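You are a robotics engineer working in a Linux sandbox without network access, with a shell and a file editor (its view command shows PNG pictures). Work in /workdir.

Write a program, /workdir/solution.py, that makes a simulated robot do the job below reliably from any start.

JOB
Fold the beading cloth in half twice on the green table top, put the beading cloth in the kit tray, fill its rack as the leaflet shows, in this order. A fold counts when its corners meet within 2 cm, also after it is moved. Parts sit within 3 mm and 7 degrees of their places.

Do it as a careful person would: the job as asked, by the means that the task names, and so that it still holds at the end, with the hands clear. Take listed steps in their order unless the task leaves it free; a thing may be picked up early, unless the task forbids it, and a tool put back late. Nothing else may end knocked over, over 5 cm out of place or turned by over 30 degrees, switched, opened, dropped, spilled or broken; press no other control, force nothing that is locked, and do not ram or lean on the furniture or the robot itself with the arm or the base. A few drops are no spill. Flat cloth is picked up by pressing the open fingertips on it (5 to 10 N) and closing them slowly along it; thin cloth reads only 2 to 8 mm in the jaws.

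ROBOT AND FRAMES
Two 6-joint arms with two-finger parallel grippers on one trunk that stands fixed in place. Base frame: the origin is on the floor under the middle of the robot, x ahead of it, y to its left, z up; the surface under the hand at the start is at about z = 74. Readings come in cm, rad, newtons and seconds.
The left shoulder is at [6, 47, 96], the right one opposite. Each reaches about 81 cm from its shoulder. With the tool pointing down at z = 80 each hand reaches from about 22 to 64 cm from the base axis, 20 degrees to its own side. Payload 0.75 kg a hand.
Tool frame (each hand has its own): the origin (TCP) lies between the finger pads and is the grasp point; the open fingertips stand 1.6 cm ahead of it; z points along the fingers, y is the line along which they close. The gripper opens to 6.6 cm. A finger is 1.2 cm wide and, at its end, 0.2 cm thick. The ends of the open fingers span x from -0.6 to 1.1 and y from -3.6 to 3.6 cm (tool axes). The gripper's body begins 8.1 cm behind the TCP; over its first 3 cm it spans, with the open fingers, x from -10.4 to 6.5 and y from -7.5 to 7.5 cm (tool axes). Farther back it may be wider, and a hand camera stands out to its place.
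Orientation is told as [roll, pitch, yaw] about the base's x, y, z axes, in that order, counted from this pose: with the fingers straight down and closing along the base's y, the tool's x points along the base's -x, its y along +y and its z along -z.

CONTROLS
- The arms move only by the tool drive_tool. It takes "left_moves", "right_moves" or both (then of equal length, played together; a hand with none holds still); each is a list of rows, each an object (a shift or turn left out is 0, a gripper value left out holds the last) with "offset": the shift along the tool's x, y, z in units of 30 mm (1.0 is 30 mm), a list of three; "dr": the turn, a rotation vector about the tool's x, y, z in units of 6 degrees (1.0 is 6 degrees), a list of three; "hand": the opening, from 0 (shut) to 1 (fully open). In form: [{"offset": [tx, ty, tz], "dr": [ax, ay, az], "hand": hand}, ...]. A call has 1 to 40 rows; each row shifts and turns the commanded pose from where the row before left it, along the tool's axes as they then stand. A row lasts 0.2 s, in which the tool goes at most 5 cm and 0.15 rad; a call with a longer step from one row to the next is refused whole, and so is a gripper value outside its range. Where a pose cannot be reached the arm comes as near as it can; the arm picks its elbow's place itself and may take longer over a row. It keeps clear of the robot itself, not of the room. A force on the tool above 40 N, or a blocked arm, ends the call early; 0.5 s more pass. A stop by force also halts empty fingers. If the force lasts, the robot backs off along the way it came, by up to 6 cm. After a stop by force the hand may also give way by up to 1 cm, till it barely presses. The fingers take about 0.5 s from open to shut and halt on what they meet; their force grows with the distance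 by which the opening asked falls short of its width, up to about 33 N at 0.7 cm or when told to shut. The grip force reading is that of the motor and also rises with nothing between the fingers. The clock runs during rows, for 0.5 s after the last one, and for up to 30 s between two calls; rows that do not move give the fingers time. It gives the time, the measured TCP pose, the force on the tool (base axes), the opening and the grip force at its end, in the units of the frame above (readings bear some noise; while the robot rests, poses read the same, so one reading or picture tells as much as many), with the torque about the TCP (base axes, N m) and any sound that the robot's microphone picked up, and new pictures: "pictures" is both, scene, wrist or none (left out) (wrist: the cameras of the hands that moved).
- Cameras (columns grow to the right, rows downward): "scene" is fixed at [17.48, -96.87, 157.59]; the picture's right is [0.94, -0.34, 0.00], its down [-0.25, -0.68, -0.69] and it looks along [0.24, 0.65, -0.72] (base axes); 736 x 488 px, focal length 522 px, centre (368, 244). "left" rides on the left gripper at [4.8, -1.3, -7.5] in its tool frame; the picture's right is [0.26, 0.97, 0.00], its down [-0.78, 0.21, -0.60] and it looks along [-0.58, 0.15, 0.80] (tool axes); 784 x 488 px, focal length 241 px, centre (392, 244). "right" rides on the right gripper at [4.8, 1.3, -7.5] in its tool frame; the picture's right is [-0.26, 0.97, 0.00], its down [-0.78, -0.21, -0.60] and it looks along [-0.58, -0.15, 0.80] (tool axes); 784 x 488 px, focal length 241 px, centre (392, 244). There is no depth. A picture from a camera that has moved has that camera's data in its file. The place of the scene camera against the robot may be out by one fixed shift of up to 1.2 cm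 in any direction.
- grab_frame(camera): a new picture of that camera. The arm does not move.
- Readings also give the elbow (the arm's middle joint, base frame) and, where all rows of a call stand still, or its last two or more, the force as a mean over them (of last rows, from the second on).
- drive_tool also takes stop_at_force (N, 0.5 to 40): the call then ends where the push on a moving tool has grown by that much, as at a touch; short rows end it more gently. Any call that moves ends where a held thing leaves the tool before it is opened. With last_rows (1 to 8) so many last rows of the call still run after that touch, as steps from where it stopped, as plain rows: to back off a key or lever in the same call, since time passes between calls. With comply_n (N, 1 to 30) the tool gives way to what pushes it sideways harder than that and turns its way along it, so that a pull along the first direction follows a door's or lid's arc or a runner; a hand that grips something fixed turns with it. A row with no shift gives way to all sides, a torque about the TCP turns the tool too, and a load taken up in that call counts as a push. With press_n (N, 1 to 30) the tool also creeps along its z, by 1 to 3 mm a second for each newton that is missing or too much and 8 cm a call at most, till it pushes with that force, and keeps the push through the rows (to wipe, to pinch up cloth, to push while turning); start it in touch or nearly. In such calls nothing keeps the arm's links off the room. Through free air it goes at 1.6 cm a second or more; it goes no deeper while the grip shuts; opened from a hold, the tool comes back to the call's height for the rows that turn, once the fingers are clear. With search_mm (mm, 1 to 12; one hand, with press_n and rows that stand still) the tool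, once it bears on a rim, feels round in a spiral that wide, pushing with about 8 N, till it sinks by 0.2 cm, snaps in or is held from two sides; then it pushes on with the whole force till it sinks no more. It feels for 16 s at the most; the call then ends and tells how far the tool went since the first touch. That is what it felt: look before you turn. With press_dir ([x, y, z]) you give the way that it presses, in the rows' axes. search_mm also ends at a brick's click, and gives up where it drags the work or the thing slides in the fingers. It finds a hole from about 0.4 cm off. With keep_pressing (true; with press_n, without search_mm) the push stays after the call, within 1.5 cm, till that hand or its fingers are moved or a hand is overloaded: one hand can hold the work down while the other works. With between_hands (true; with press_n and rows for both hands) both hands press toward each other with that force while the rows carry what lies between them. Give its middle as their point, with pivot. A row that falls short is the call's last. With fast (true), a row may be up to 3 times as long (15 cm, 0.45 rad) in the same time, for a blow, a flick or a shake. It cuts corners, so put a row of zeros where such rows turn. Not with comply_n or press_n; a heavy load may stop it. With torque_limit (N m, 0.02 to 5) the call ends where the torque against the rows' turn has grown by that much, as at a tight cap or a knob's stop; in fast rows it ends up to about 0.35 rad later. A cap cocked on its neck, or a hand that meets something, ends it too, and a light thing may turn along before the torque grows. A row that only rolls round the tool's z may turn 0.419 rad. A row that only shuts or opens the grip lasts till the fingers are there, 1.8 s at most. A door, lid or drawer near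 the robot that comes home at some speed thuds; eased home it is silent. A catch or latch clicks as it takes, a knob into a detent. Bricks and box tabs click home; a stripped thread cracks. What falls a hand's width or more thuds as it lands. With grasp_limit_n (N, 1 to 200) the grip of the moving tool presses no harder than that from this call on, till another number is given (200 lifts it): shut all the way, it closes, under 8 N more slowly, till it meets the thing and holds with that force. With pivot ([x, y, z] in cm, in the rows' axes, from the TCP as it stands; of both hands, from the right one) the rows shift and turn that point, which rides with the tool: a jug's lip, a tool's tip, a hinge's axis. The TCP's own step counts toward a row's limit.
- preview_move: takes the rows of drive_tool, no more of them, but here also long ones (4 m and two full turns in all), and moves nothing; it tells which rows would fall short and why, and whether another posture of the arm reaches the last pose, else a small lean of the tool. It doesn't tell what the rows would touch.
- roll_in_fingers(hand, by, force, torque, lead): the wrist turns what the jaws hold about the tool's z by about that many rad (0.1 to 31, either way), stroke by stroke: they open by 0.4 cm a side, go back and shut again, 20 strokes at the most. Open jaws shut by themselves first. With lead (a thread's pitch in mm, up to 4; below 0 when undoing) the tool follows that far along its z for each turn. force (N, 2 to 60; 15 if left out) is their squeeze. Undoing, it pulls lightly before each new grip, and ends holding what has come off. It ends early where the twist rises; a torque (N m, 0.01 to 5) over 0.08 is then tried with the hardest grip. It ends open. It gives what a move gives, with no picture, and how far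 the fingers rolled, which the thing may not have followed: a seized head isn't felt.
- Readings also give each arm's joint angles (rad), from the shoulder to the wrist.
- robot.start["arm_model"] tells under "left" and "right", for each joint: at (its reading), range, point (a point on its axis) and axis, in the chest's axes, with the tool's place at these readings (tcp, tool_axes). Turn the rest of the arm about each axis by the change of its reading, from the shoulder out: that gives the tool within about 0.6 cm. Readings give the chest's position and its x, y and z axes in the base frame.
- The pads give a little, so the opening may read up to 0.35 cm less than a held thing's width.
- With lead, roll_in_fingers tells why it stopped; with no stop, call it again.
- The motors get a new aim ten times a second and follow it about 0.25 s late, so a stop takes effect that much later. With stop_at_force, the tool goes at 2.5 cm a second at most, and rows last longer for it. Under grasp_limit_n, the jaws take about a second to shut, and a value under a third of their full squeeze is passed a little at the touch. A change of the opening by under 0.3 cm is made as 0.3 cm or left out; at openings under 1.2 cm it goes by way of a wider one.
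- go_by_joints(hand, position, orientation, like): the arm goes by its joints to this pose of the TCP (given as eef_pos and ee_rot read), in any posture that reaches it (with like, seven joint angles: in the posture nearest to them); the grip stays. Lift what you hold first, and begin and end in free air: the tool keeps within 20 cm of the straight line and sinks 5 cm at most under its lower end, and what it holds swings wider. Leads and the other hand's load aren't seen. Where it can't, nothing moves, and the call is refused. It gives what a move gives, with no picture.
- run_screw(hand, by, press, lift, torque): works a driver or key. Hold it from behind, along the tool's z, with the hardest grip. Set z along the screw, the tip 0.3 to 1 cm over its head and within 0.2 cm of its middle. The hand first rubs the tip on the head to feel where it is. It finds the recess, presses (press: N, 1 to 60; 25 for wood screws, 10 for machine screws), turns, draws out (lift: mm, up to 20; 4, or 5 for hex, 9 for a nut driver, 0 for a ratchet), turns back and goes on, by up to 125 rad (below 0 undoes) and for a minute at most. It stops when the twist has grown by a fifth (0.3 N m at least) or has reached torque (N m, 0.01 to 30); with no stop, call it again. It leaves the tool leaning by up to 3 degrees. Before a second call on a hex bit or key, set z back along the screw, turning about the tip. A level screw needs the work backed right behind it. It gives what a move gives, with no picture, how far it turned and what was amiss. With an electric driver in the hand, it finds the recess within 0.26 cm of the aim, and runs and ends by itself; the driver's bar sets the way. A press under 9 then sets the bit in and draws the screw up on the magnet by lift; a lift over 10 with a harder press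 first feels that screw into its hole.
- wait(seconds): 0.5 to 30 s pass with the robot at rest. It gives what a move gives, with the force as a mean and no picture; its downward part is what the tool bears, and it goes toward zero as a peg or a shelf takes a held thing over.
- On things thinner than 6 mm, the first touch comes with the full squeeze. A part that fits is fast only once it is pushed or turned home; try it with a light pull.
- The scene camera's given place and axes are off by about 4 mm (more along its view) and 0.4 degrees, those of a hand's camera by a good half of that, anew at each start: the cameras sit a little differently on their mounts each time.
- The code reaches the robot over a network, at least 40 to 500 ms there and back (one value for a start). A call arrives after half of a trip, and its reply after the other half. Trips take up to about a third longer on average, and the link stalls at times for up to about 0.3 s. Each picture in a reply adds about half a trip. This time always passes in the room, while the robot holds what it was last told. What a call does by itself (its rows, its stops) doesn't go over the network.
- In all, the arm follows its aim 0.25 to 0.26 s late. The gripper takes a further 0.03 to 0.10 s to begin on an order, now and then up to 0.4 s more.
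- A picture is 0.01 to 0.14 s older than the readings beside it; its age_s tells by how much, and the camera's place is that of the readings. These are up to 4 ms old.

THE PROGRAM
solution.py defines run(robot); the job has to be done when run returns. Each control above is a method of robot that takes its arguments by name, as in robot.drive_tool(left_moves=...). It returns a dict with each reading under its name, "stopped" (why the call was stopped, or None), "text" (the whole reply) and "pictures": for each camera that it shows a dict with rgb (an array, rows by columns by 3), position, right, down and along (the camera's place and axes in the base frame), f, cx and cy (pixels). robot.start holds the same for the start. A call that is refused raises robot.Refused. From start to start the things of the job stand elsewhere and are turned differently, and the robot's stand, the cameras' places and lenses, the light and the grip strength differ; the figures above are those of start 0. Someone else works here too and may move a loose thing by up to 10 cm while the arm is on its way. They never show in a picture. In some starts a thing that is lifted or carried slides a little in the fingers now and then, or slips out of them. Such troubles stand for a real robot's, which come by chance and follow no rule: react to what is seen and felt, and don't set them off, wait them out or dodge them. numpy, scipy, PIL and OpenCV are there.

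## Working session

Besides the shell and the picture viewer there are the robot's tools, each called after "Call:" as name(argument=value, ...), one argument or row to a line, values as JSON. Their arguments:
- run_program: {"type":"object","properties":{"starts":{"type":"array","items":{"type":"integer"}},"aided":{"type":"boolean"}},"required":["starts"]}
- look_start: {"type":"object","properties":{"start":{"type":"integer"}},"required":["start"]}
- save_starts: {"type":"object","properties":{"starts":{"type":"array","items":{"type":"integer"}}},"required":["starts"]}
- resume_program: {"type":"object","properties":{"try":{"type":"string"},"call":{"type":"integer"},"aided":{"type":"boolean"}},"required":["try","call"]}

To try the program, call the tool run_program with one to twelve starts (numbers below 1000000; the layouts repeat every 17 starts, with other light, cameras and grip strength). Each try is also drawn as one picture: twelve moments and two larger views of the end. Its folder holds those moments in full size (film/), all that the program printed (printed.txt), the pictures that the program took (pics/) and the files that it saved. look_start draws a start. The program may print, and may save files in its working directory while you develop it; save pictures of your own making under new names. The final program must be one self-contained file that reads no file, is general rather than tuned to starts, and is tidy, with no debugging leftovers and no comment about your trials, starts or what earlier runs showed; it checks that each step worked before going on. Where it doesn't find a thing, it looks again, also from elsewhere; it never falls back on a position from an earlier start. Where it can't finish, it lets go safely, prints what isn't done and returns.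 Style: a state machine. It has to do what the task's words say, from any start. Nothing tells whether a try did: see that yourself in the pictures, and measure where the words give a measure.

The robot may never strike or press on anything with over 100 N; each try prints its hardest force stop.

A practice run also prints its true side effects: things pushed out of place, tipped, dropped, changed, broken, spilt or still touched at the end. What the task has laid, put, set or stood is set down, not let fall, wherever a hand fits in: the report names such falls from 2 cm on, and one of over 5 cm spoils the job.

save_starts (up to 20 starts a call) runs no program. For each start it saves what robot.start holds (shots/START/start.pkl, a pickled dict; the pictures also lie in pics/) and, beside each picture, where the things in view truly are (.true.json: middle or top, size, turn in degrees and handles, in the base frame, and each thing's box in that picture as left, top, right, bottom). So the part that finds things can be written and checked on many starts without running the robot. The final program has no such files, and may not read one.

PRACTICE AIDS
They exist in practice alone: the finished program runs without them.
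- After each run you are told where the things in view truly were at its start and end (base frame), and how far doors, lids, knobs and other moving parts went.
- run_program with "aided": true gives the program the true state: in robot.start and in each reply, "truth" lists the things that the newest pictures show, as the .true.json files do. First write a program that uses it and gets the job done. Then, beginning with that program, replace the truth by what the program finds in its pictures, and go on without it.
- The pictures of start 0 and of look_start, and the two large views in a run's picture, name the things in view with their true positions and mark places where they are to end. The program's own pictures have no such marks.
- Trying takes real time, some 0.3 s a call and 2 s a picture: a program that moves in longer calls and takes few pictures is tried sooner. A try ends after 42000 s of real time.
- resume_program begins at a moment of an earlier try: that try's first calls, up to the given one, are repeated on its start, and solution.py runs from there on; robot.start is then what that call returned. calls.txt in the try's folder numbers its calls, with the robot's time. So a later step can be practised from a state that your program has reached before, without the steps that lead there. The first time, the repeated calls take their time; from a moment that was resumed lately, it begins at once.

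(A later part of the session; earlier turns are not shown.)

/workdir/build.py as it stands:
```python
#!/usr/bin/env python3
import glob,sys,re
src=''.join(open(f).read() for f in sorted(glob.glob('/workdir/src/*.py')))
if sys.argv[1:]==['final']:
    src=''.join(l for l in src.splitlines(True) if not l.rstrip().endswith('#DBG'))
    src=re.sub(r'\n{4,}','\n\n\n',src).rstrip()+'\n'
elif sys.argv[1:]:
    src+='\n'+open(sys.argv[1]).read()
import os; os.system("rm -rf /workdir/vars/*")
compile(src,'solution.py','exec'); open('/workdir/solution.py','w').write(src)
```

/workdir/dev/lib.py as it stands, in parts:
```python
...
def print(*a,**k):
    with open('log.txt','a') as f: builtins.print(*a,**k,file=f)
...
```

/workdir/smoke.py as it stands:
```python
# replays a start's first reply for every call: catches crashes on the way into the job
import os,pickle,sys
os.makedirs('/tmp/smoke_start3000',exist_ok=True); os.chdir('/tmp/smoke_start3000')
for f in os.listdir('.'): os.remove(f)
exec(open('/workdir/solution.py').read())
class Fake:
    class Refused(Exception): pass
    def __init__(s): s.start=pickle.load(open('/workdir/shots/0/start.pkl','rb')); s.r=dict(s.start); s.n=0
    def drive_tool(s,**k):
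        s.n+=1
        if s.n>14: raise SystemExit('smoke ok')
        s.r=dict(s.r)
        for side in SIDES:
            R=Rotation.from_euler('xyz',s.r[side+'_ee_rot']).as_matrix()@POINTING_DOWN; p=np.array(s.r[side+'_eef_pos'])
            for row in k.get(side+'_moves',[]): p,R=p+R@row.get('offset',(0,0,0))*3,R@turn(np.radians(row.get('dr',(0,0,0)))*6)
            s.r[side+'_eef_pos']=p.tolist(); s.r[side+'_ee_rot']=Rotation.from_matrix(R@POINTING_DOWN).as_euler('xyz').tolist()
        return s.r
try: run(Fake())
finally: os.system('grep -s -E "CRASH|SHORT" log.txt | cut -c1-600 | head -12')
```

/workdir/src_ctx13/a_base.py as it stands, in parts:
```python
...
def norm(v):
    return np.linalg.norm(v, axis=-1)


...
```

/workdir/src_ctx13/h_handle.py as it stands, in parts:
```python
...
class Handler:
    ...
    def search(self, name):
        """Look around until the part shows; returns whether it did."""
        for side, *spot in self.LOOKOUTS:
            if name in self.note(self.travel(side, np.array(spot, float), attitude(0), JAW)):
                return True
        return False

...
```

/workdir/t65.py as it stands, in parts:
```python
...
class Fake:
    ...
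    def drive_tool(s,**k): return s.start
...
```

```bash
cd /workdir; ./build.py final; python3 lint.py; grep -c -i -E "dbg|pickle|truth" solution.py; OMP_NUM_THREADS=1 python3 smoke.py 2>&1 | tail -2 | cut -c1-100; diff final_052.py solution.py; cp solution.py final_054.py; rm -rf src_ctx13; cp -r src src_ctx13; ls -d runs/*start92* shots/92* 2>/dev/null
```

```text
unused []
long []
0
Stopping: the step 'find tray' keeps failing.
Not done: fold the cloth twice with its corners together, put the cloth in the tray, put the red tub
1356,1357c1356,1357
<         overshoot = min(2.8 * abs(self.low(goal, 1.7, R)[1][2, 1]), 0.5)  # leaning fingers push the hem on as they open
<         goal = corner + ahead * (along - 0.05) - left * (bite - 0.6 + overshoot)
---
>         lean = abs(self.low(goal, 1.7, R)[1][2, 1])  # a leaning hand leaves the hem farther left and nearer the robot
>         goal = corner + ahead * (along - 0.05 + 1.1 * lean) - left * (bite - 0.6 + min(2.8 * lean, 0.5))
```

Call:
run_program(
  starts=[9209,9210,9211,9212,9213,9214,9215,9216,9217,9218,9219,9220],
  aided=false,
)

```text
start 9209: the program ran to its end; ended at 134 s after 61 calls; force stops 0; side effects: none; picture: runs/054_start9209/film.png
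truly, at the start (base frame, cm): beading cloth middle [38.5, -6.9, 74.1], its own corners [[20.7, 8.8, 74.1], [22.9, -23.5, 74.1], [55.2, -21.9, 74.1], [53.0, 10.3, 74.1]], 100% lying open; green table top top [49.5, -7.0, 74.0], turned -90.0 degrees; kit tray top [45.0, -40.5, 74.5], turned -90.0 degrees; sample tube middle [52.0, 35.1, 77.2], turned 145.0 degrees; sample tube middle [37.5, 31.7, 77.2], turned -78.0 degrees; sample tube middle [56.3, 22.1, 77.2], turned -84.0 degrees; needle case middle [26.5, 13.1, 77.2], turned -75.0 degrees; thread bobbin middle [36.5, 18.6, 75.1], turned 109.0 degrees; thread bobbin middle [37.9, 14.0, 75.1], turned 4.0 degrees; beeswax cake middle [45.7, 24.8, 75.7], turned 29.0 degrees; kit tray middle [41.0, -40.5, 77.5], turned -90.0 degrees
truly, at the end (base frame, cm): beading cloth middle [36.0, -4.9, 74.9], its own corners [[28.2, 4.0, 74.2], [35.3, -0.5, 74.3], [27.2, -11.6, 74.1], [29.5, 5.1, 74.1]], 30% lying open; kit tray top [45.0, -40.5, 74.5], turned -90.0 degrees; sample tube middle [52.0, 35.1, 77.2], turned 145.0 degrees; sample tube middle [37.5, 31.7, 77.2], turned -78.0 degrees; sample tube middle [56.3, 22.1, 77.2], turned -84.0 degrees; needle case middle [26.5, 13.1, 77.2], turned -75.0 degrees; thread bobbin middle [36.5, 18.6, 75.1], turned 109.0 degrees; thread bobbin middle [37.9, 14.0, 75.1], turned 4.0 degrees; beeswax cake middle [45.7, 24.8, 75.7], turned 29.0 degrees; kit tray middle [41.0, -40.5, 77.5], turned -90.0 degrees; leaflet middle [69.3, -39.0, 87.3], turned -91.0 degrees
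Stopping: the step 'inspect cloth' keeps failing.
Not done: fold the cloth twice with its corners together, put the cloth in the tray, put the red tube in the rack, put the green tube in the rack, put the blue tube in the rack, put the needle case in the rack, put the purple bobbin in the rack, put the black bobbin in the rack, put the wax in the rack.

start 9210: the program ran to its end; ended at 526 s after 242 calls; force stops 0; side effects: none; picture: runs/054_start9210/film.png
truly, at the start (base frame, cm): beading cloth middle [46.6, 9.9, 74.1], its own corners [[28.6, 25.4, 74.1], [31.2, -6.9, 74.1], [63.5, -4.9, 74.1], [60.9, 27.3, 74.1]], 100% lying open; green table top top [54.5, 8.0, 74.0], turned -90.0 degrees; kit tray top [50.0, -25.5, 74.5], turned -90.0 degrees; sample tube middle [63.4, 32.3, 77.2], turned -65.0 degrees; sample tube middle [36.7, 34.4, 77.2], turned 143.0 degrees; sample tube middle [28.7, 40.2, 77.2], turned -104.0 degrees; needle case middle [35.3, 43.7, 77.2], turned -66.0 degrees; thread bobbin middle [43.2, 38.9, 75.1], turned -78.0 degrees; thread bobbin middle [30.2, 34.4, 75.1], turned 158.0 degrees; beeswax cake middle [59.2, 39.1, 75.7], turned -39.0 degrees; kit tray middle [46.0, -25.5, 77.5], turned -90.0 degrees
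truly, at the end (base frame, cm): beading cloth middle [48.3, -25.8, 75.0], its own corners [[40.3, -17.7, 74.8], [40.7, -18.1, 74.9], [40.7, -18.8, 75.1], [40.7, -18.1, 74.6]], 27% lying open; green table top top [54.5, 8.0, 74.0], turned -90.0 degrees; kit tray top [50.0, -25.5, 74.5], turned -90.0 degrees; sample tube middle [33.5, -15.5, 77.8], turned -80.0 degrees; sample tube middle [33.5, -19.5, 77.8], turned 116.0 degrees; sample tube middle [33.6, -23.3, 77.8], turned -118.0 degrees; needle case middle [33.5, -27.1, 77.8], turned -99.0 degrees; thread bobbin middle [33.6, -30.8, 77.5], turned -104.0 degrees; thread bobbin middle [33.6, -30.7, 79.7], turned 165.0 degrees; beeswax cake middle [33.6, -35.0, 76.3], turned -55.0 degrees; kit tray middle [46.0, -25.5, 77.5], turned -90.0 degrees; leaflet middle [74.5, -28.5, 87.3], turned -89.0 degrees
The job is done.

start 9211: the program ran to its end; ended at 518 s after 243 calls; force stops 0; side effects: none; picture: runs/054_start9211/film.png
truly, at the start (base frame, cm): beading cloth middle [44.4, 4.0, 74.1], its own corners [[26.0, 18.9, 74.1], [29.6, -13.3, 74.1], [61.8, -10.2, 74.1], [58.1, 21.9, 74.1]], 100% lying open; green table top top [54.5, 3.0, 74.0], turned -90.0 degrees; kit tray top [50.0, -30.5, 74.5], turned -90.0 degrees; sample tube middle [50.7, 27.8, 77.2], turned 141.0 degrees; sample tube middle [29.4, 45.4, 77.2], turned 98.0 degrees; sample tube middle [34.8, 40.0, 77.2], turned -113.0 degrees; needle case middle [32.0, 23.4, 77.2], turned -117.0 degrees; thread bobbin middle [44.7, 44.1, 75.1], turned -136.0 degrees; thread bobbin middle [50.5, 37.8, 75.1], turned 80.0 degrees; beeswax cake middle [37.8, 28.7, 75.7], turned 38.0 degrees; kit tray middle [46.0, -30.5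, 77.5], turned -90.0 degrees
truly, at the end (base frame, cm): beading cloth middle [49.0, -30.9, 75.0], its own corners [[41.3, -22.8, 74.8], [41.0, -23.5, 74.9], [41.0, -23.9, 75.3], [41.6, -23.4, 74.6]], 27% lying open; green table top top [54.5, 3.0, 74.0], turned -90.0 degrees; kit tray top [50.0, -30.7, 74.5], turned -90.0 degrees; sample tube middle [33.4, -20.9, 77.8], turned 141.0 degrees; sample tube middle [33.5, -24.8, 77.8], turned 69.0 degrees; sample tube middle [33.5, -28.7, 77.8], turned -128.0 degrees; needle case middle [33.5, -32.3, 77.8], turned -101.0 degrees; thread bobbin middle [33.5, -35.9, 77.5], turned -167.0 degrees; thread bobbin middle [33.6, -36.0, 79.7], turned 65.0 degrees; beeswax cake middle [33.5, -40.2, 76.3], turned 39.0 degrees; kit tray middle [46.0, -30.7, 77.5], turned -90.0 degrees; leaflet middle [74.7, -32.8, 87.3], turned -90.0 degrees
The job is done.

start 9212: the program ran to its end; ended at 543 s after 237 calls; force stops 0; side effects: none; picture: runs/054_start9212/film.png
truly, at the start (base frame, cm): beading cloth middle [46.3, -4.5, 74.1], its own corners [[27.9, 10.4, 74.1], [31.5, -21.8, 74.1], [63.7, -18.7, 74.1], [60.0, 13.4, 74.1]], 100% lying open; green table top top [54.5, -2.0, 74.0], turned -90.0 degrees; kit tray top [50.0, -35.5, 74.5], turned -90.0 degrees; sample tube middle [50.8, 26.3, 77.2], turned 79.0 degrees; sample tube middle [30.0, 39.1, 77.2], turned -110.0 degrees; sample tube middle [56.5, 24.2, 77.2], turned 105.0 degrees; needle case middle [45.8, 22.3, 77.2], turned -90.0 degrees; thread bobbin middle [60.4, 32.4, 75.1], turned 180.0 degrees; thread bobbin middle [49.6, 36.2, 75.1], turned -59.0 degrees; beeswax cake middle [39.6, 41.2, 75.7], turned 174.0 degrees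; kit tray middle [46.0, -35.5, 77.5], turned -90.0 degrees
truly, at the end (base frame, cm): beading cloth middle [48.9, -36.0, 75.0], its own corners [[40.8, -28.2, 74.8], [40.8, -28.7, 74.9], [40.7, -29.2, 75.1], [41.1, -28.8, 74.6]], 27% lying open; green table top top [54.5, -2.0, 74.0], turned -90.0 degrees; kit tray top [50.0, -35.5, 74.5], turned -90.0 degrees; sample tube middle [33.5, -25.5, 77.8], turned 79.0 degrees; sample tube middle [33.6, -29.5, 77.8], turned -126.0 degrees; sample tube middle [33.5, -33.4, 77.8], turned 107.0 degrees; needle case middle [33.6, -37.0, 77.8], turned -90.0 degrees; thread bobbin middle [33.4, -40.8, 77.5], turned 164.0 degrees; thread bobbin middle [33.4, -40.8, 79.7], turned -74.0 degrees; beeswax cake middle [33.4, -45.1, 76.3], turned 160.0 degrees; kit tray middle [46.0, -35.5, 77.5], turned -90.0 degrees
The job is done.

start 9213: the program ran to its end; ended at 505 s after 239 calls; force stops 0; side effects: none; picture: runs/054_start9213/film.png
truly, at the start (base frame, cm): beading cloth middle [40.2, 5.6, 74.1], its own corners [[23.6, 22.4, 74.1], [23.6, -9.9, 74.1], [55.9, -10.5, 74.1], [55.9, 21.8, 74.1]], 100% lying open; green table top top [49.5, 3.0, 74.0], turned -90.0 degrees; kit tray top [45.0, -30.5, 74.5], turned -90.0 degrees; sample tube middle [30.8, 23.7, 77.2], turned -73.0 degrees; sample tube middle [32.5, 41.9, 77.2], turned 15.0 degrees; sample tube middle [29.0, 32.2, 77.2], turned 11.0 degrees; needle case middle [26.1, 36.3, 77.2], turned -105.0 degrees; thread bobbin middle [46.3, 28.8, 75.1], turned 165.0 degrees; thread bobbin middle [49.0, 47.4, 75.1], turned 49.0 degrees; beeswax cake middle [37.5, 50.8, 75.7], turned -109.0 degrees; kit tray middle [41.0, -30.5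, 77.5], turned -90.0 degrees
truly, at the end (base frame, cm): beading cloth middle [43.3, -30.7, 75.0], its own corners [[35.1, -22.9, 74.8], [35.3, -23.2, 74.9], [35.5, -23.8, 75.1], [35.5, -23.3, 74.6]], 27% lying open; kit tray top [45.0, -30.6, 74.5], turned -90.0 degrees; sample tube middle [28.6, -20.6, 77.8], turned -57.0 degrees; sample tube middle [28.6, -24.5, 77.8], turned 1.0 degrees; sample tube middle [28.6, -28.5, 77.8], turned 11.0 degrees; needle case middle [28.6, -32.1, 77.8], turned -91.0 degrees; thread bobbin middle [28.6, -35.8, 77.5], turned 151.0 degrees; thread bobbin middle [28.5, -35.9, 79.7], turned 20.0 degrees; beeswax cake middle [28.6, -40.2, 76.3], turned -139.0 degrees; kit tray middle [41.0, -30.6, 77.5], turned -90.0 degrees; leaflet middle [69.9, -32.0, 87.3], turned -90.0 degrees
The job is done.

start 9214: the program ran to its end; ended at 574 s after 266 calls; force stops 0; side effects: none; picture: runs/054_start9214/film.png
truly, at the start (base frame, cm): beading cloth middle [44.0, -3.5, 74.1], its own corners [[25.8, 11.6, 74.1], [28.9, -20.6, 74.1], [61.1, -18.0, 74.1], [58.0, 14.2, 74.1]], 100% lying open; green table top top [54.5, -2.0, 74.0], turned -90.0 degrees; kit tray top [50.0, -35.5, 74.5], turned -90.0 degrees; sample tube middle [43.9, 29.5, 77.2], turned -24.0 degrees; sample tube middle [60.3, 28.6, 77.2], turned 61.0 degrees; sample tube middle [33.1, 22.4, 77.2], turned 148.0 degrees; needle case middle [43.4, 19.3, 77.2], turned -96.0 degrees; thread bobbin middle [27.0, 18.9, 75.1], turned 99.0 degrees; thread bobbin middle [48.9, 23.3, 75.1], turned 152.0 degrees; beeswax cake middle [55.8, 21.7, 75.7], turned -166.0 degrees; kit tray middle [46.0, -35.5, 77.5], turned -90.0 degrees
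truly, at the end (base frame, cm): beading cloth middle [48.8, -36.0, 75.0], its own corners [[40.8, -28.0, 74.8], [40.9, -28.5, 74.9], [41.0, -29.0, 75.1], [41.1, -28.5, 74.6]], 28% lying open; green table top top [54.5, -2.0, 74.0], turned -90.0 degrees; kit tray top [50.0, -35.6, 74.5], turned -90.0 degrees; sample tube middle [33.5, -25.6, 77.8], turned -23.0 degrees; sample tube middle [33.5, -29.6, 77.8], turned 46.0 degrees; sample tube middle [33.6, -33.5, 77.8], turned 163.0 degrees; needle case middle [33.5, -37.1, 77.8], turned -94.0 degrees; thread bobbin middle [33.6, -40.9, 77.5], turned 129.0 degrees; thread bobbin middle [33.6, -40.9, 79.7], turned 152.0 degrees; beeswax cake middle [33.6, -45.2, 76.3], turned -162.0 degrees; kit tray middle [46.0, -35.6, 77.5], turned -90.0 degrees
The job is done.

start 9215: the program ran to its end; ended at 517 s after 239 calls; force stops 0; side effects: none; picture: runs/054_start9215/film.png
truly, at the start (base frame, cm): beading cloth middle [43.1, -0.8, 74.1], its own corners [[25.3, 14.8, 74.1], [27.6, -17.5, 74.1], [59.9, -15.7, 74.1], [57.5, 16.5, 74.1]], 100% lying open; green table top top [54.5, -2.0, 74.0], turned -90.0 degrees; kit tray top [50.0, -35.5, 74.5], turned -90.0 degrees; sample tube middle [45.4, 28.0, 77.2], turned -21.0 degrees; sample tube middle [46.6, 37.7, 77.2], turned -137.0 degrees; sample tube middle [60.1, 34.9, 77.2], turned 57.0 degrees; needle case middle [29.8, 27.4, 77.2], turned -75.0 degrees; thread bobbin middle [39.8, 34.6, 75.1], turned -140.0 degrees; thread bobbin middle [30.2, 40.5, 75.1], turned 169.0 degrees; beeswax cake middle [35.4, 22.7, 75.7], turned -44.0 degrees; kit tray middle [46.0, -35.5, 77.5], turned -90.0 degrees
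truly, at the end (base frame, cm): beading cloth middle [48.2, -35.8, 75.0], its own corners [[39.6, -28.4, 74.8], [40.0, -28.8, 74.9], [39.8, -29.6, 75.0], [40.0, -28.8, 74.6]], 26% lying open; green table top top [54.5, -2.0, 74.0], turned -90.0 degrees; kit tray top [49.9, -35.6, 74.5], turned -90.0 degrees; sample tube middle [33.3, -25.6, 77.8], turned -21.0 degrees; sample tube middle [33.4, -29.4, 77.8], turned -152.0 degrees; sample tube middle [33.3, -33.4, 77.8], turned 44.0 degrees; needle case middle [33.3, -37.0, 77.8], turned -60.0 degrees; thread bobbin middle [33.3, -40.8, 77.5], turned -153.0 degrees; thread bobbin middle [33.3, -40.8, 79.7], turned 154.0 degrees; beeswax cake middle [33.3, -45.1, 76.3], turned -28.0 degrees; kit tray middle [45.9, -35.6, 77.5], turned -90.0 degrees; leaflet middle [74.1, -39.2, 87.3], turned -89.0 degrees
The job is done.

start 9216: the program ran to its end; ended at 487 s after 242 calls; force stops 0; side effects: none; picture: runs/054_start9216/film.png
truly, at the start (base frame, cm): beading cloth middle [38.9, 1.9, 74.1], its own corners [[21.8, 18.2, 74.1], [22.9, -14.2, 74.1], [55.2, -13.7, 74.1], [54.1, 18.6, 74.1]], 100% lying open; green table top top [49.5, 3.0, 74.0], turned -90.0 degrees; kit tray top [45.0, -30.5, 74.5], turned -90.0 degrees; sample tube middle [32.9, 26.0, 77.2], turned 72.0 degrees; sample tube middle [52.4, 30.8, 77.2], turned -77.0 degrees; sample tube middle [32.3, 40.4, 77.2], turned -54.0 degrees; needle case middle [37.2, 35.8, 77.2], turned -64.0 degrees; thread bobbin middle [37.5, 29.0, 75.1], turned 85.0 degrees; thread bobbin middle [44.9, 41.6, 75.1], turned 65.0 degrees; beeswax cake middle [36.6, 55.4, 75.7], turned 62.0 degrees; kit tray middle [41.0, -30.5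, 77.5], turned -90.0 degrees
truly, at the end (base frame, cm): beading cloth middle [43.6, -30.2, 75.0], its own corners [[35.8, -21.8, 74.8], [36.0, -22.1, 74.9], [36.3, -22.8, 75.1], [36.5, -22.5, 74.6]], 27% lying open; green table top top [49.5, 3.0, 74.0], turned -90.0 degrees; kit tray top [44.9, -30.5, 74.5], turned -90.0 degrees; sample tube middle [28.4, -20.4, 77.8], turned 82.0 degrees; sample tube middle [28.5, -24.3, 77.8], turned -92.0 degrees; sample tube middle [28.5, -28.2, 77.8], turned -69.0 degrees; needle case middle [28.3, -31.9, 77.8], turned -79.0 degrees; thread bobbin middle [28.3, -35.6, 77.5], turned 85.0 degrees; thread bobbin middle [28.3, -35.6, 79.7], turned 34.0 degrees; beeswax cake middle [28.4, -39.9, 76.3], turned 17.0 degrees; kit tray middle [40.9, -30.5, 77.5], turned -90.0 degrees; leaflet middle [69.4, -31.2, 87.3], turned -91.0 degrees
The job is done.

start 9217: the program ran to its end; ended at 505 s after 239 calls; force stops 0; side effects: none; picture: runs/054_start9217/film.png
truly, at the start (base frame, cm): beading cloth middle [45.4, -3.2, 74.1], its own corners [[26.7, 11.4, 74.1], [30.9, -20.7, 74.1], [63.0, -17.2, 74.1], [58.8, 14.9, 74.1]], 100% lying open; green table top top [54.5, -2.0, 74.0], turned -90.0 degrees; kit tray top [50.0, -35.5, 74.5], turned -90.0 degrees; sample tube middle [42.2, 32.1, 77.2], turned 40.0 degrees; sample tube middle [35.0, 19.2, 77.2], turned -174.0 degrees; sample tube middle [40.8, 19.1, 77.2], turned 44.0 degrees; needle case middle [33.6, 35.0, 77.2], turned -117.0 degrees; thread bobbin middle [35.0, 44.6, 75.1], turned 138.0 degrees; thread bobbin middle [48.4, 41.5, 75.1], turned -67.0 degrees; beeswax cake middle [30.6, 26.5, 75.7], turned -24.0 degrees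; kit tray middle [46.0, -35.5, 77.5], turned -90.0 degrees; leaflet middle [74.9, -37.8, 87.3], turned -90.0 degrees
truly, at the end (base frame, cm): beading cloth middle [48.3, -35.8, 75.1], its own corners [[40.1, -28.3, 74.8], [40.0, -28.6, 74.9], [39.8, -29.0, 75.1], [40.5, -28.9, 74.6]], 27% lying open; kit tray top [50.0, -35.5, 74.5], turned -90.0 degrees; sample tube middle [33.5, -25.6, 77.8], turned 22.0 degrees; sample tube middle [33.6, -29.4, 77.8], turned -160.0 degrees; sample tube middle [33.5, -33.3, 77.8], turned 58.0 degrees; needle case middle [33.5, -37.0, 77.8], turned -119.0 degrees; thread bobbin middle [33.5, -40.8, 77.5], turned 108.0 degrees; thread bobbin middle [33.6, -40.7, 79.7], turned -103.0 degrees; beeswax cake middle [33.5, -45.1, 76.3], turned -10.0 degrees; kit tray middle [46.0, -35.5, 77.5], turned -90.0 degrees
The job is done.

start 9218: the program ran to its end; ended at 480 s after 235 calls; force stops 0; side effects: none; picture: runs/054_start9218/film.png
truly, at the start (base frame, cm): beading cloth middle [44.9, -0.8, 74.1], its own corners [[27.8, 15.5, 74.1], [28.8, -16.8, 74.1], [61.1, -16.4, 74.1], [60.1, 15.9, 74.1]], 100% lying open; green table top top [54.5, -2.0, 74.0], turned -90.0 degrees; kit tray top [50.0, -35.5, 74.5], turned -90.0 degrees; sample tube middle [32.6, 49.4, 77.2], turned -91.0 degrees; sample tube middle [34.0, 26.2, 77.2], turned 34.0 degrees; sample tube middle [37.0, 38.4, 77.2], turned -169.0 degrees; needle case middle [47.4, 19.1, 77.2], turned -80.0 degrees; thread bobbin middle [37.8, 47.8, 75.1], turned -40.0 degrees; thread bobbin middle [43.0, 23.6, 75.1], turned -31.0 degrees; beeswax cake middle [56.9, 22.9, 75.7], turned -15.0 degrees; kit tray middle [46.0, -35.5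, 77.5], turned -90.0 degrees
truly, at the end (base frame, cm): beading cloth middle [48.7, -35.1, 75.0], its own corners [[40.4, -27.6, 74.8], [40.4, -28.1, 74.9], [40.4, -28.7, 75.1], [40.7, -28.0, 74.6]], 27% lying open; green table top top [54.5, -2.0, 74.0], turned -90.0 degrees; kit tray top [50.0, -35.5, 74.5], turned -90.0 degrees; sample tube middle [33.5, -25.6, 77.8], turned -120.0 degrees; sample tube middle [33.6, -29.5, 77.8], turned 35.0 degrees; sample tube middle [33.6, -33.4, 77.8], turned 178.0 degrees; needle case middle [33.6, -37.0, 77.8], turned -78.0 degrees; thread bobbin middle [33.6, -40.8, 77.5], turned -69.0 degrees; thread bobbin middle [33.5, -40.8, 79.7], turned -31.0 degrees; beeswax cake middle [33.4, -45.1, 76.3], turned -14.0 degrees; kit tray middle [46.0, -35.5, 77.5], turned -90.0 degrees
The job is done.

start 9219: the program ran to its end; ended at 538 s after 246 calls; force stops 0; side effects: none; picture: runs/054_start9219/film.png
truly, at the start (base frame, cm): beading cloth middle [44.7, -4.2, 74.1], its own corners [[28.2, 12.7, 74.1], [28.1, -19.7, 74.1], [60.4, -20.3, 74.1], [60.5, 11.9, 74.1]], 100% lying open; green table top top [54.5, -2.0, 74.0], turned -90.0 degrees; kit tray top [50.0, -35.5, 74.5], turned -90.0 degrees; sample tube middle [61.6, 25.1, 77.2], turned -39.0 degrees; sample tube middle [36.2, 20.5, 77.2], turned -32.0 degrees; sample tube middle [34.7, 45.3, 77.2], turned -157.0 degrees; needle case middle [44.9, 35.3, 77.2], turned -100.0 degrees; thread bobbin middle [27.2, 17.8, 75.1], turned -12.0 degrees; thread bobbin middle [55.8, 37.7, 75.1], turned -144.0 degrees; beeswax cake middle [32.0, 28.9, 75.7], turned 170.0 degrees; kit tray middle [46.0, -35.5, 77.5], turned -90.0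 degrees
truly, at the end (base frame, cm): beading cloth middle [48.7, -35.5, 75.0], its own corners [[40.2, -28.0, 74.8], [40.6, -28.4, 74.9], [40.5, -29.1, 75.0], [40.6, -28.4, 74.6]], 27% lying open; green table top top [54.5, -2.0, 74.0], turned -90.0 degrees; kit tray top [50.0, -35.5, 74.5], turned -90.0 degrees; sample tube middle [33.4, -25.6, 77.8], turned -59.0 degrees; sample tube middle [33.4, -29.5, 77.8], turned -18.0 degrees; sample tube middle [33.6, -33.3, 77.8], turned 163.0 degrees; needle case middle [33.6, -37.0, 77.8], turned -116.0 degrees; thread bobbin middle [33.4, -40.7, 77.5], turned 18.0 degrees; thread bobbin middle [33.5, -40.8, 79.7], turned -152.0 degrees; beeswax cake middle [33.4, -45.1, 76.3], turned 169.0 degrees; kit tray middle [46.0, -35.5, 77.5], turned -90.0 degrees; leaflet middle [74.2, -27.9, 87.3], turned -90.0 degrees
The job is done.

start 9220: the program ran to its end; ended at 742 s after 313 calls; force stops 0; side effects: none; picture: runs/054_start9220/film.png
truly, at the start (base frame, cm): beading cloth middle [49.6, 0.8, 74.1], its own corners [[32.3, 16.8, 74.1], [33.8, -15.5, 74.1], [66.1, -14.5, 74.1], [64.5, 17.7, 74.1]], 100% lying open; green table top top [59.5, 3.0, 74.0], turned -90.0 degrees; kit tray top [55.0, -30.5, 74.5], turned -90.0 degrees; sample tube middle [60.6, 35.7, 77.2], turned -172.0 degrees; sample tube middle [32.8, 32.9, 77.2], turned -83.0 degrees; sample tube middle [41.4, 51.8, 77.2], turned -52.0 degrees; needle case middle [38.1, 35.2, 77.2], turned -90.0 degrees; thread bobbin middle [56.8, 44.3, 75.1], turned 25.0 degrees; thread bobbin middle [52.5, 27.3, 75.1], turned -8.0 degrees; beeswax cake middle [34.6, 40.2, 75.7], turned -114.0 degrees; kit tray middle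 [51.0, -30.5, 77.5], turned -90.0 degrees
truly, at the end (base frame, cm): beading cloth middle [53.6, -30.4, 75.0], its own corners [[45.7, -22.3, 74.8], [46.1, -22.7, 74.9], [45.9, -23.1, 75.1], [46.0, -22.7, 74.6]], 26% lying open; green table top top [59.5, 3.0, 74.0], turned -90.0 degrees; kit tray top [55.0, -30.5, 74.5], turned -90.0 degrees; sample tube middle [38.5, -20.4, 77.8], turned 167.0 degrees; sample tube middle [38.5, -24.4, 77.8], turned -83.0 degrees; sample tube middle [38.5, -28.2, 77.8], turned -97.0 degrees; needle case middle [38.5, -32.0, 77.8], turned -103.0 degrees; thread bobbin middle [38.5, -35.6, 77.5], turned -11.0 degrees; thread bobbin middle [38.6, -35.7, 79.7], turned -8.0 degrees; beeswax cake middle [38.6, -40.0, 76.3], turned 148.0 degrees; kit tray middle [51.0, -30.5, 77.5], turned -90.0 degrees
The job is done.
```

```bash
cd /workdir; cat runs/054_start9209/calls.txt | head -32 | tr '\n' ';'; echo; ls runs/054_start9209/pics | grep png | tr '\n' ' '; cmp solution.py final_054.py && echo same
```

```text
1 0.9 s drive_tool;2 5.1 s drive_tool;3 10.0 s drive_tool;4 13.1 s drive_tool;5 14.9 s drive_tool;6 16.9 s drive_tool;7 18.9 s drive_tool;8 22.4 s drive_tool;9 28.1 s drive_tool;10 32.6 s drive_tool;11 35.5 s drive_tool;12 37.6 s drive_tool;13 40.1 s drive_tool;14 43.2 s drive_tool;15 44.9 s drive_tool;16 46.7 s drive_tool;17 48.4 s drive_tool;18 50.7 s drive_tool;19 54.9 s drive_tool;20 58.4 s drive_tool;21 61.0 s drive_tool;22 63.4 s drive_tool;23 64.9 s drive_tool;24 66.2 s drive_tool;25 69.1 s drive_tool;26 71.2 s drive_tool;27 72.9 s drive_tool;28 74.7 s drive_tool;29 76.5 s drive_tool;30 78.2 s drive_tool;31 80.0 s drive_tool;32 81.8 s drive_tool;
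000_left.png 000_right.png 000_scene.png 001_left.png 001_right.png 001_scene.png 002_left.png 002_right.png 003_left.png 003_right.png 010_left.png 010_right.png 018_left.png 018_right.png 028_right.png 029_right.png 036_right.png 037_right.png 039_right.png 040_right.png 041_right.png 043_right.png 044_right.png 045_right.png 047_right.png 048_right.png 049_right.png 051_right.png 052_right.png 053_right.png 055_right.png 056_right.png 057_right.png 059_right.png 060_right.png 061_right.png 062_right.png 064_right.png 065_right.png 066_right.png 067_right.png 069_right.png 070_right.png 071_right.png 072_right.png 074_right.png 075_right.png 076_right.png 077_right.png 079_right.png 080_right.png same
```

View /workdir/runs/054_start9209/film.png

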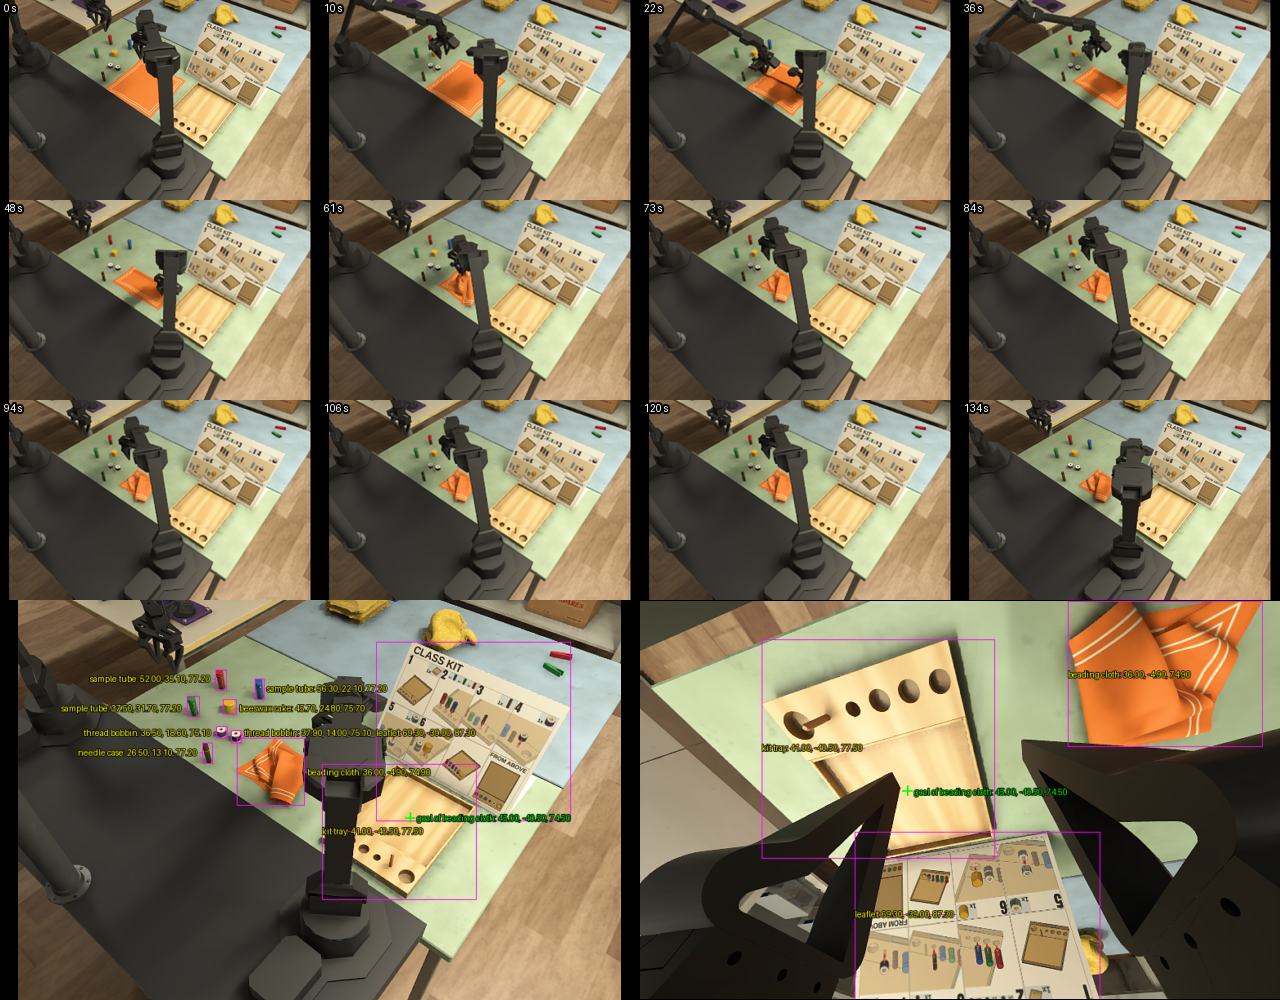

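```bash
cd /workdir; python3 - <<'E'
import cv2, numpy as np, glob
def row(d,names):
    r=[]
    for n in names:
        im=cv2.resize(cv2.imread(d+n),None,fx=.62,fy=.62,interpolation=cv2.INTER_AREA); cv2.putText(im,d[14:18]+' '+n[:5],(5,20),0,.6,(255,255,255),2); r.append(im)
    return np.hstack(r)
rows=[]
for s in (9209,9216,9213):
    d=f'runs/054_start{s}/pics/'
    f=[x.split('/')[-1] for x in sorted(glob.glob(d+'*right.png'))]
    print(s,f[:10])
    rows.append(row(d,f[5:9]))
cv2.imwrite('v/a.png',np.vstack(rows))
E
```

```text
9209 ['000_right.png', '001_right.png', '002_right.png', '003_right.png', '010_right.png', '018_right.png', '028_right.png', '029_right.png', '036_right.png', '037_right.png']
9216 ['000_right.png', '001_right.png', '002_right.png', '003_right.png', '010_right.png', '017_right.png', '026_right.png', '028_right.png', '034_right.png', '041_right.png']
9213 ['000_right.png', '001_right.png', '002_right.png', '003_right.png', '010_right.png', '018_right.png', '029_right.png', '030_right.png', '037_right.png', '044_right.png']
```

View /workdir/v/a.png

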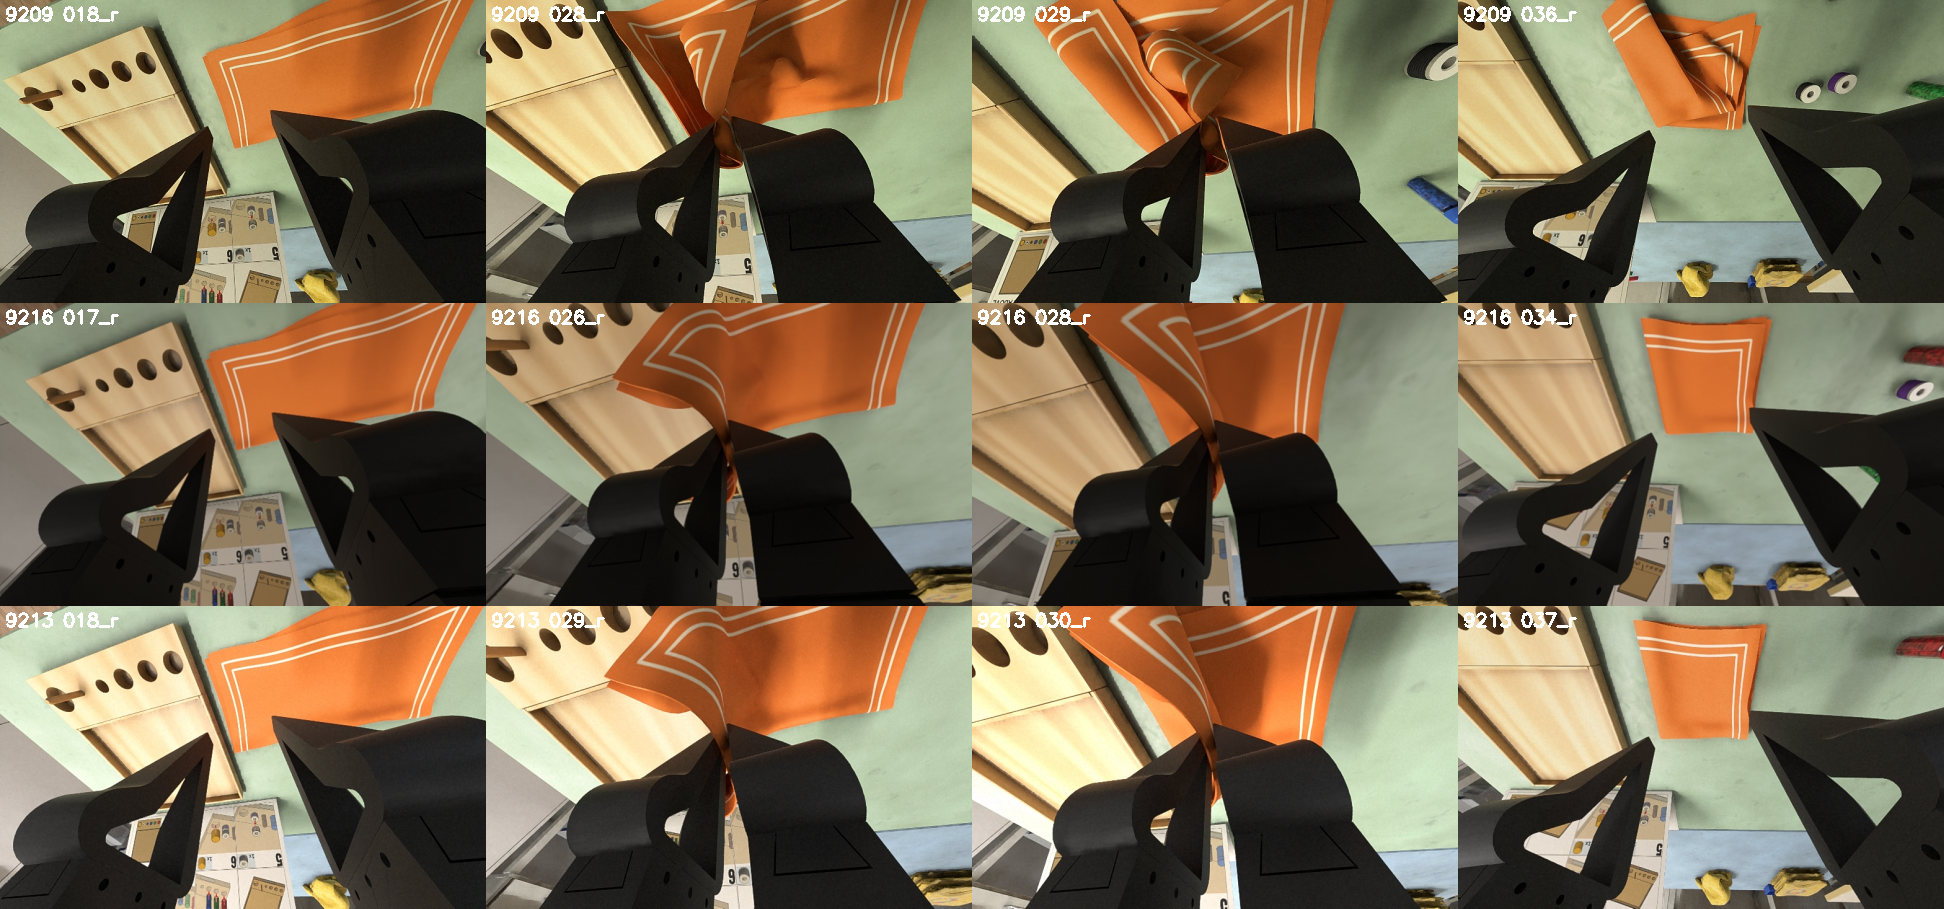

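```bash
cd /workdir; cat > t71.py <<'E'
import re,glob,numpy as np
rows=[]
for d in sorted(glob.glob('runs/0[345]*_start*')):
    if int(d[5:8])<31: continue
    try: L=open(d+'/log.txt').read().split('\n')
    except: continue
    for i in [i for i,l in enumerate(L) if l.startswith('STATE SECOND_FOLD')]:
        try:
            j=next(k for k in range(i+1,len(L)) if L[k].startswith('STATE'))
            mv=[l for l in L[i:j] if l.startswith('  [')]
            k=next(k for k,l in enumerate(mv) if 'comply_n' in l)
            O=lambda l: re.search(r' r \[.*?\] (\S+) F(\S+) T(\S+) o(\S+) g(\S+)',l).groups()
            P=lambda l: np.array(re.search(r' r \[(.*?)\]',l).group(1).split(),float)
            post=[l for l in L[j:] if l.startswith('look2 TRUE')]
            c=np.array(eval(re.search(r'\[\[.*\]\]',post[0]).group(0)))[:,:2]
            pre=np.array(eval(re.search(r'\[\[.*\]\]',[l for l in L[:i] if l.startswith('look1 TRUE')][-1]).group(0)))
            sp=np.linalg.norm(c[:,None]-c,axis=2).max()
            a,b,e=O(mv[k]),O(mv[k+1]),O(mv[k+2])
            rows.append((float(b[3]),d[5:8],d.split('start')[1],int(d.split('start')[1])%17,'lean',a[0],b[0],'o',b[3],e[3],'g',b[4],'z %.2f %.2f'%(P(mv[k])[2],P(mv[k+1])[2]),'dy %.2f'%(P(mv[k+1])-P(mv[k]))[1],'inB %.2f inC %.2f'%(P(mv[k])[1]-pre[1,1],P(mv[k])[1]-pre[2,1]),'spread %.1f'%sp))
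        except Exception as ex: pass
rows.sort(reverse=True)
print(len(rows))
for r in rows[:22]: print(*r[1:])
print('...')
for r in rows[-6:]: print(*r[1:])
print(np.unique([round(r[0],1) for r in rows],return_counts=True))
E
python3 t71.py; cat > x_read.py <<'E'
def run(robot):
    r=robot.start
    with open("log.txt","a") as f: print({k:r[k] for k in r if k.startswith('right_') or k=='t'},file=f)
E
```

```text
102
043 3029 3 lean 2.03 1.82 o 0.87 0.28 g 3.0 z 75.71 75.75 dy 1.87 inB 1.20 inC 2.00 spread 1.3
053 9108 13 lean 2.52 2.64 o 0.86 0.32 g 19.5 z 75.86 75.89 dy 1.98 inB 1.19 inC 1.99 spread 1.1
037 4010 15 lean 2.19 1.64 o 0.84 0.73 g 24.7 z 75.86 75.92 dy 1.74 inB 1.16 inC 2.06 spread 1.0
031 112 10 lean 2.41 2.72 o 0.82 0.32 g 25.4 z 75.70 75.74 dy 1.81 inB 1.20 inC 2.00 spread 1.3
040 5009 11 lean 1.93 2.17 o 0.8 0.32 g 24.4 z 75.50 75.56 dy 1.61 inB 1.40 inC 2.10 spread 1.2
047 7015 11 lean 2.15 1.95 o 0.79 0.32 g 25.3 z 75.88 75.95 dy 1.58 inB 1.33 inC 2.03 spread 1.8
040 5001 3 lean 1.64 1.32 o 0.6 0.28 g 12.7 z 75.65 75.72 dy 1.72 inB 1.56 inC 2.36 spread 0.9
040 5008 10 lean 2.25 2.27 o 0.48 0.31 g 9.1 z 75.65 75.70 dy 1.92 inB 1.00 inC 2.00 spread 1.3
047 2015 9 lean 1.92 1.82 o 0.47 0.34 g 6.2 z 75.81 75.86 dy 1.80 inB 0.80 inC 1.70 spread 1.0
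048 8017 10 lean 2.31 2.79 o 0.45 0.33 g 8.4 z 75.80 75.88 dy 1.96 inB 1.07 inC 1.97 spread 1.0
043 3026 0 lean 1.99 1.90 o 0.45 0.32 g 10.7 z 75.73 75.78 dy 1.80 inB 1.11 inC 2.01 spread 0.9
037 4023 11 lean 2.31 2.06 o 0.45 0.34 g 7.5 z 75.58 75.65 dy 1.68 inB 1.17 inC 1.97 spread 1.3
051 8028 4 lean 2.06 2.28 o 0.43 0.31 g 10.9 z 75.88 75.92 dy 1.82 inB 0.95 inC 1.75 spread 0.9
048 8018 11 lean 2.45 2.03 o 0.43 0.31 g 10.5 z 75.83 75.88 dy 1.62 inB 0.91 inC 1.71 spread 0.9
048 8001 11 lean 2.37 2.13 o 0.43 0.33 g 9.8 z 75.87 75.92 dy 1.67 inB 0.86 inC 1.76 spread 1.0
048 8013 6 lean 2.30 2.19 o 0.42 0.34 g 9.1 z 75.72 75.77 dy 1.87 inB 0.96 inC 1.96 spread 0.9
047 7014 10 lean 2.16 2.93 o 0.42 0.32 g 9.9 z 75.61 75.64 dy 1.99 inB 0.88 inC 1.78 spread 1.1
042 3024 15 lean 2.22 2.18 o 0.42 0.31 g 10.4 z 75.91 75.99 dy 1.87 inB 1.02 inC 1.72 spread 0.9
031 105 3 lean 2.05 1.88 o 0.42 0.32 g 11.0 z 75.79 75.86 dy 1.72 inB 1.30 inC 2.10 spread 0.9
053 9101 6 lean 2.36 2.13 o 0.41 0.29 g 11.1 z 75.59 75.65 dy 1.56 inB 1.03 inC 2.03 spread 1.4
037 4040 11 lean 2.05 2.01 o 0.41 0.32 g 7.2 z 75.72 75.79 dy 1.62 inB 0.87 inC 1.77 spread 0.9
051 8026 2 lean 2.30 2.12 o 0.4 0.3 g 10.1 z 75.76 75.85 dy 1.78 inB 1.24 inC 1.94 spread 1.2
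...
043 6013 12 lean 1.71 1.70 o 0.26 0.26 g 32.5 z 75.75 75.82 dy 1.57 inB 1.68 inC 2.48 spread 1.3
043 6007 6 lean 2.64 2.48 o 0.26 0.26 g 33.5 z 75.85 75.93 dy 1.70 inB 1.18 inC 1.98 spread 1.6
042 6006 5 lean 1.86 1.91 o 0.26 0.26 g 31.5 z 75.85 75.91 dy 1.74 inB 1.24 inC 1.94 spread 0.9
042 6002 1 lean 1.94 2.06 o 0.26 0.26 g 29.8 z 75.74 75.80 dy 1.85 inB 0.85 inC 1.65 spread 0.9
042 3023 14 lean 2.59 2.66 o 0.26 0.26 g 33.0 z 75.75 75.81 dy 1.87 inB 1.39 inC 2.19 spread 0.9
040 5000 2 lean 2.01 2.33 o 0.25 0.25 g 33.1 z 75.63 75.70 dy 1.95 inB 1.14 inC 1.94 spread 1.4
(array([0.2, 0.3, 0.4, 0.5, 0.6, 0.8, 0.9]), array([ 1, 70, 19,  5,  1,  4,  2]))
```

```bash
cd /workdir; cat runs/054_start9216/calls.txt | sed -n 12,22p | tr '\n' ';'; cat > solution.py <<'E'
import numpy as np, pickle
def say(r, tag):
    t=[t for t in (r.get("truth") or []) if t["name"]=="beading cloth"]
    with open("log.txt","a") as f:
        print(tag, r["t"], r["right_eef_pos"], np.degrees(r["right_ee_rot"]).round(1), r["right_wrist_force"], r["right_torque"], r["right_opening"], r["right_gripper_force"], t and t[0]["own_corners"], file=f)
    pickle.dump({k:v for k,v in r.items()}, open(f"x_{tag}.pkl","wb"))
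def run(robot):
    say(robot.start,"start")
    r=robot.drive_tool(right_moves=[{}],pictures="wrist"); say(r,"0")
    for k in range(1,5):
        r=robot.drive_tool(right_moves=[{"offset":[0,0,-0.5]},{}],pictures="wrist"); say(r,str(k))
E
```

```text
12 33.3 s drive_tool;13 35.5 s drive_tool;14 37.6 s drive_tool;15 38.4 s drive_tool;16 40.0 s drive_tool;17 41.3 s drive_tool;18 43.2 s drive_tool;19 47.1 s drive_tool;20 50.5 s drive_tool;21 52.4 s drive_tool;22 54.3 s drive_tool;
```

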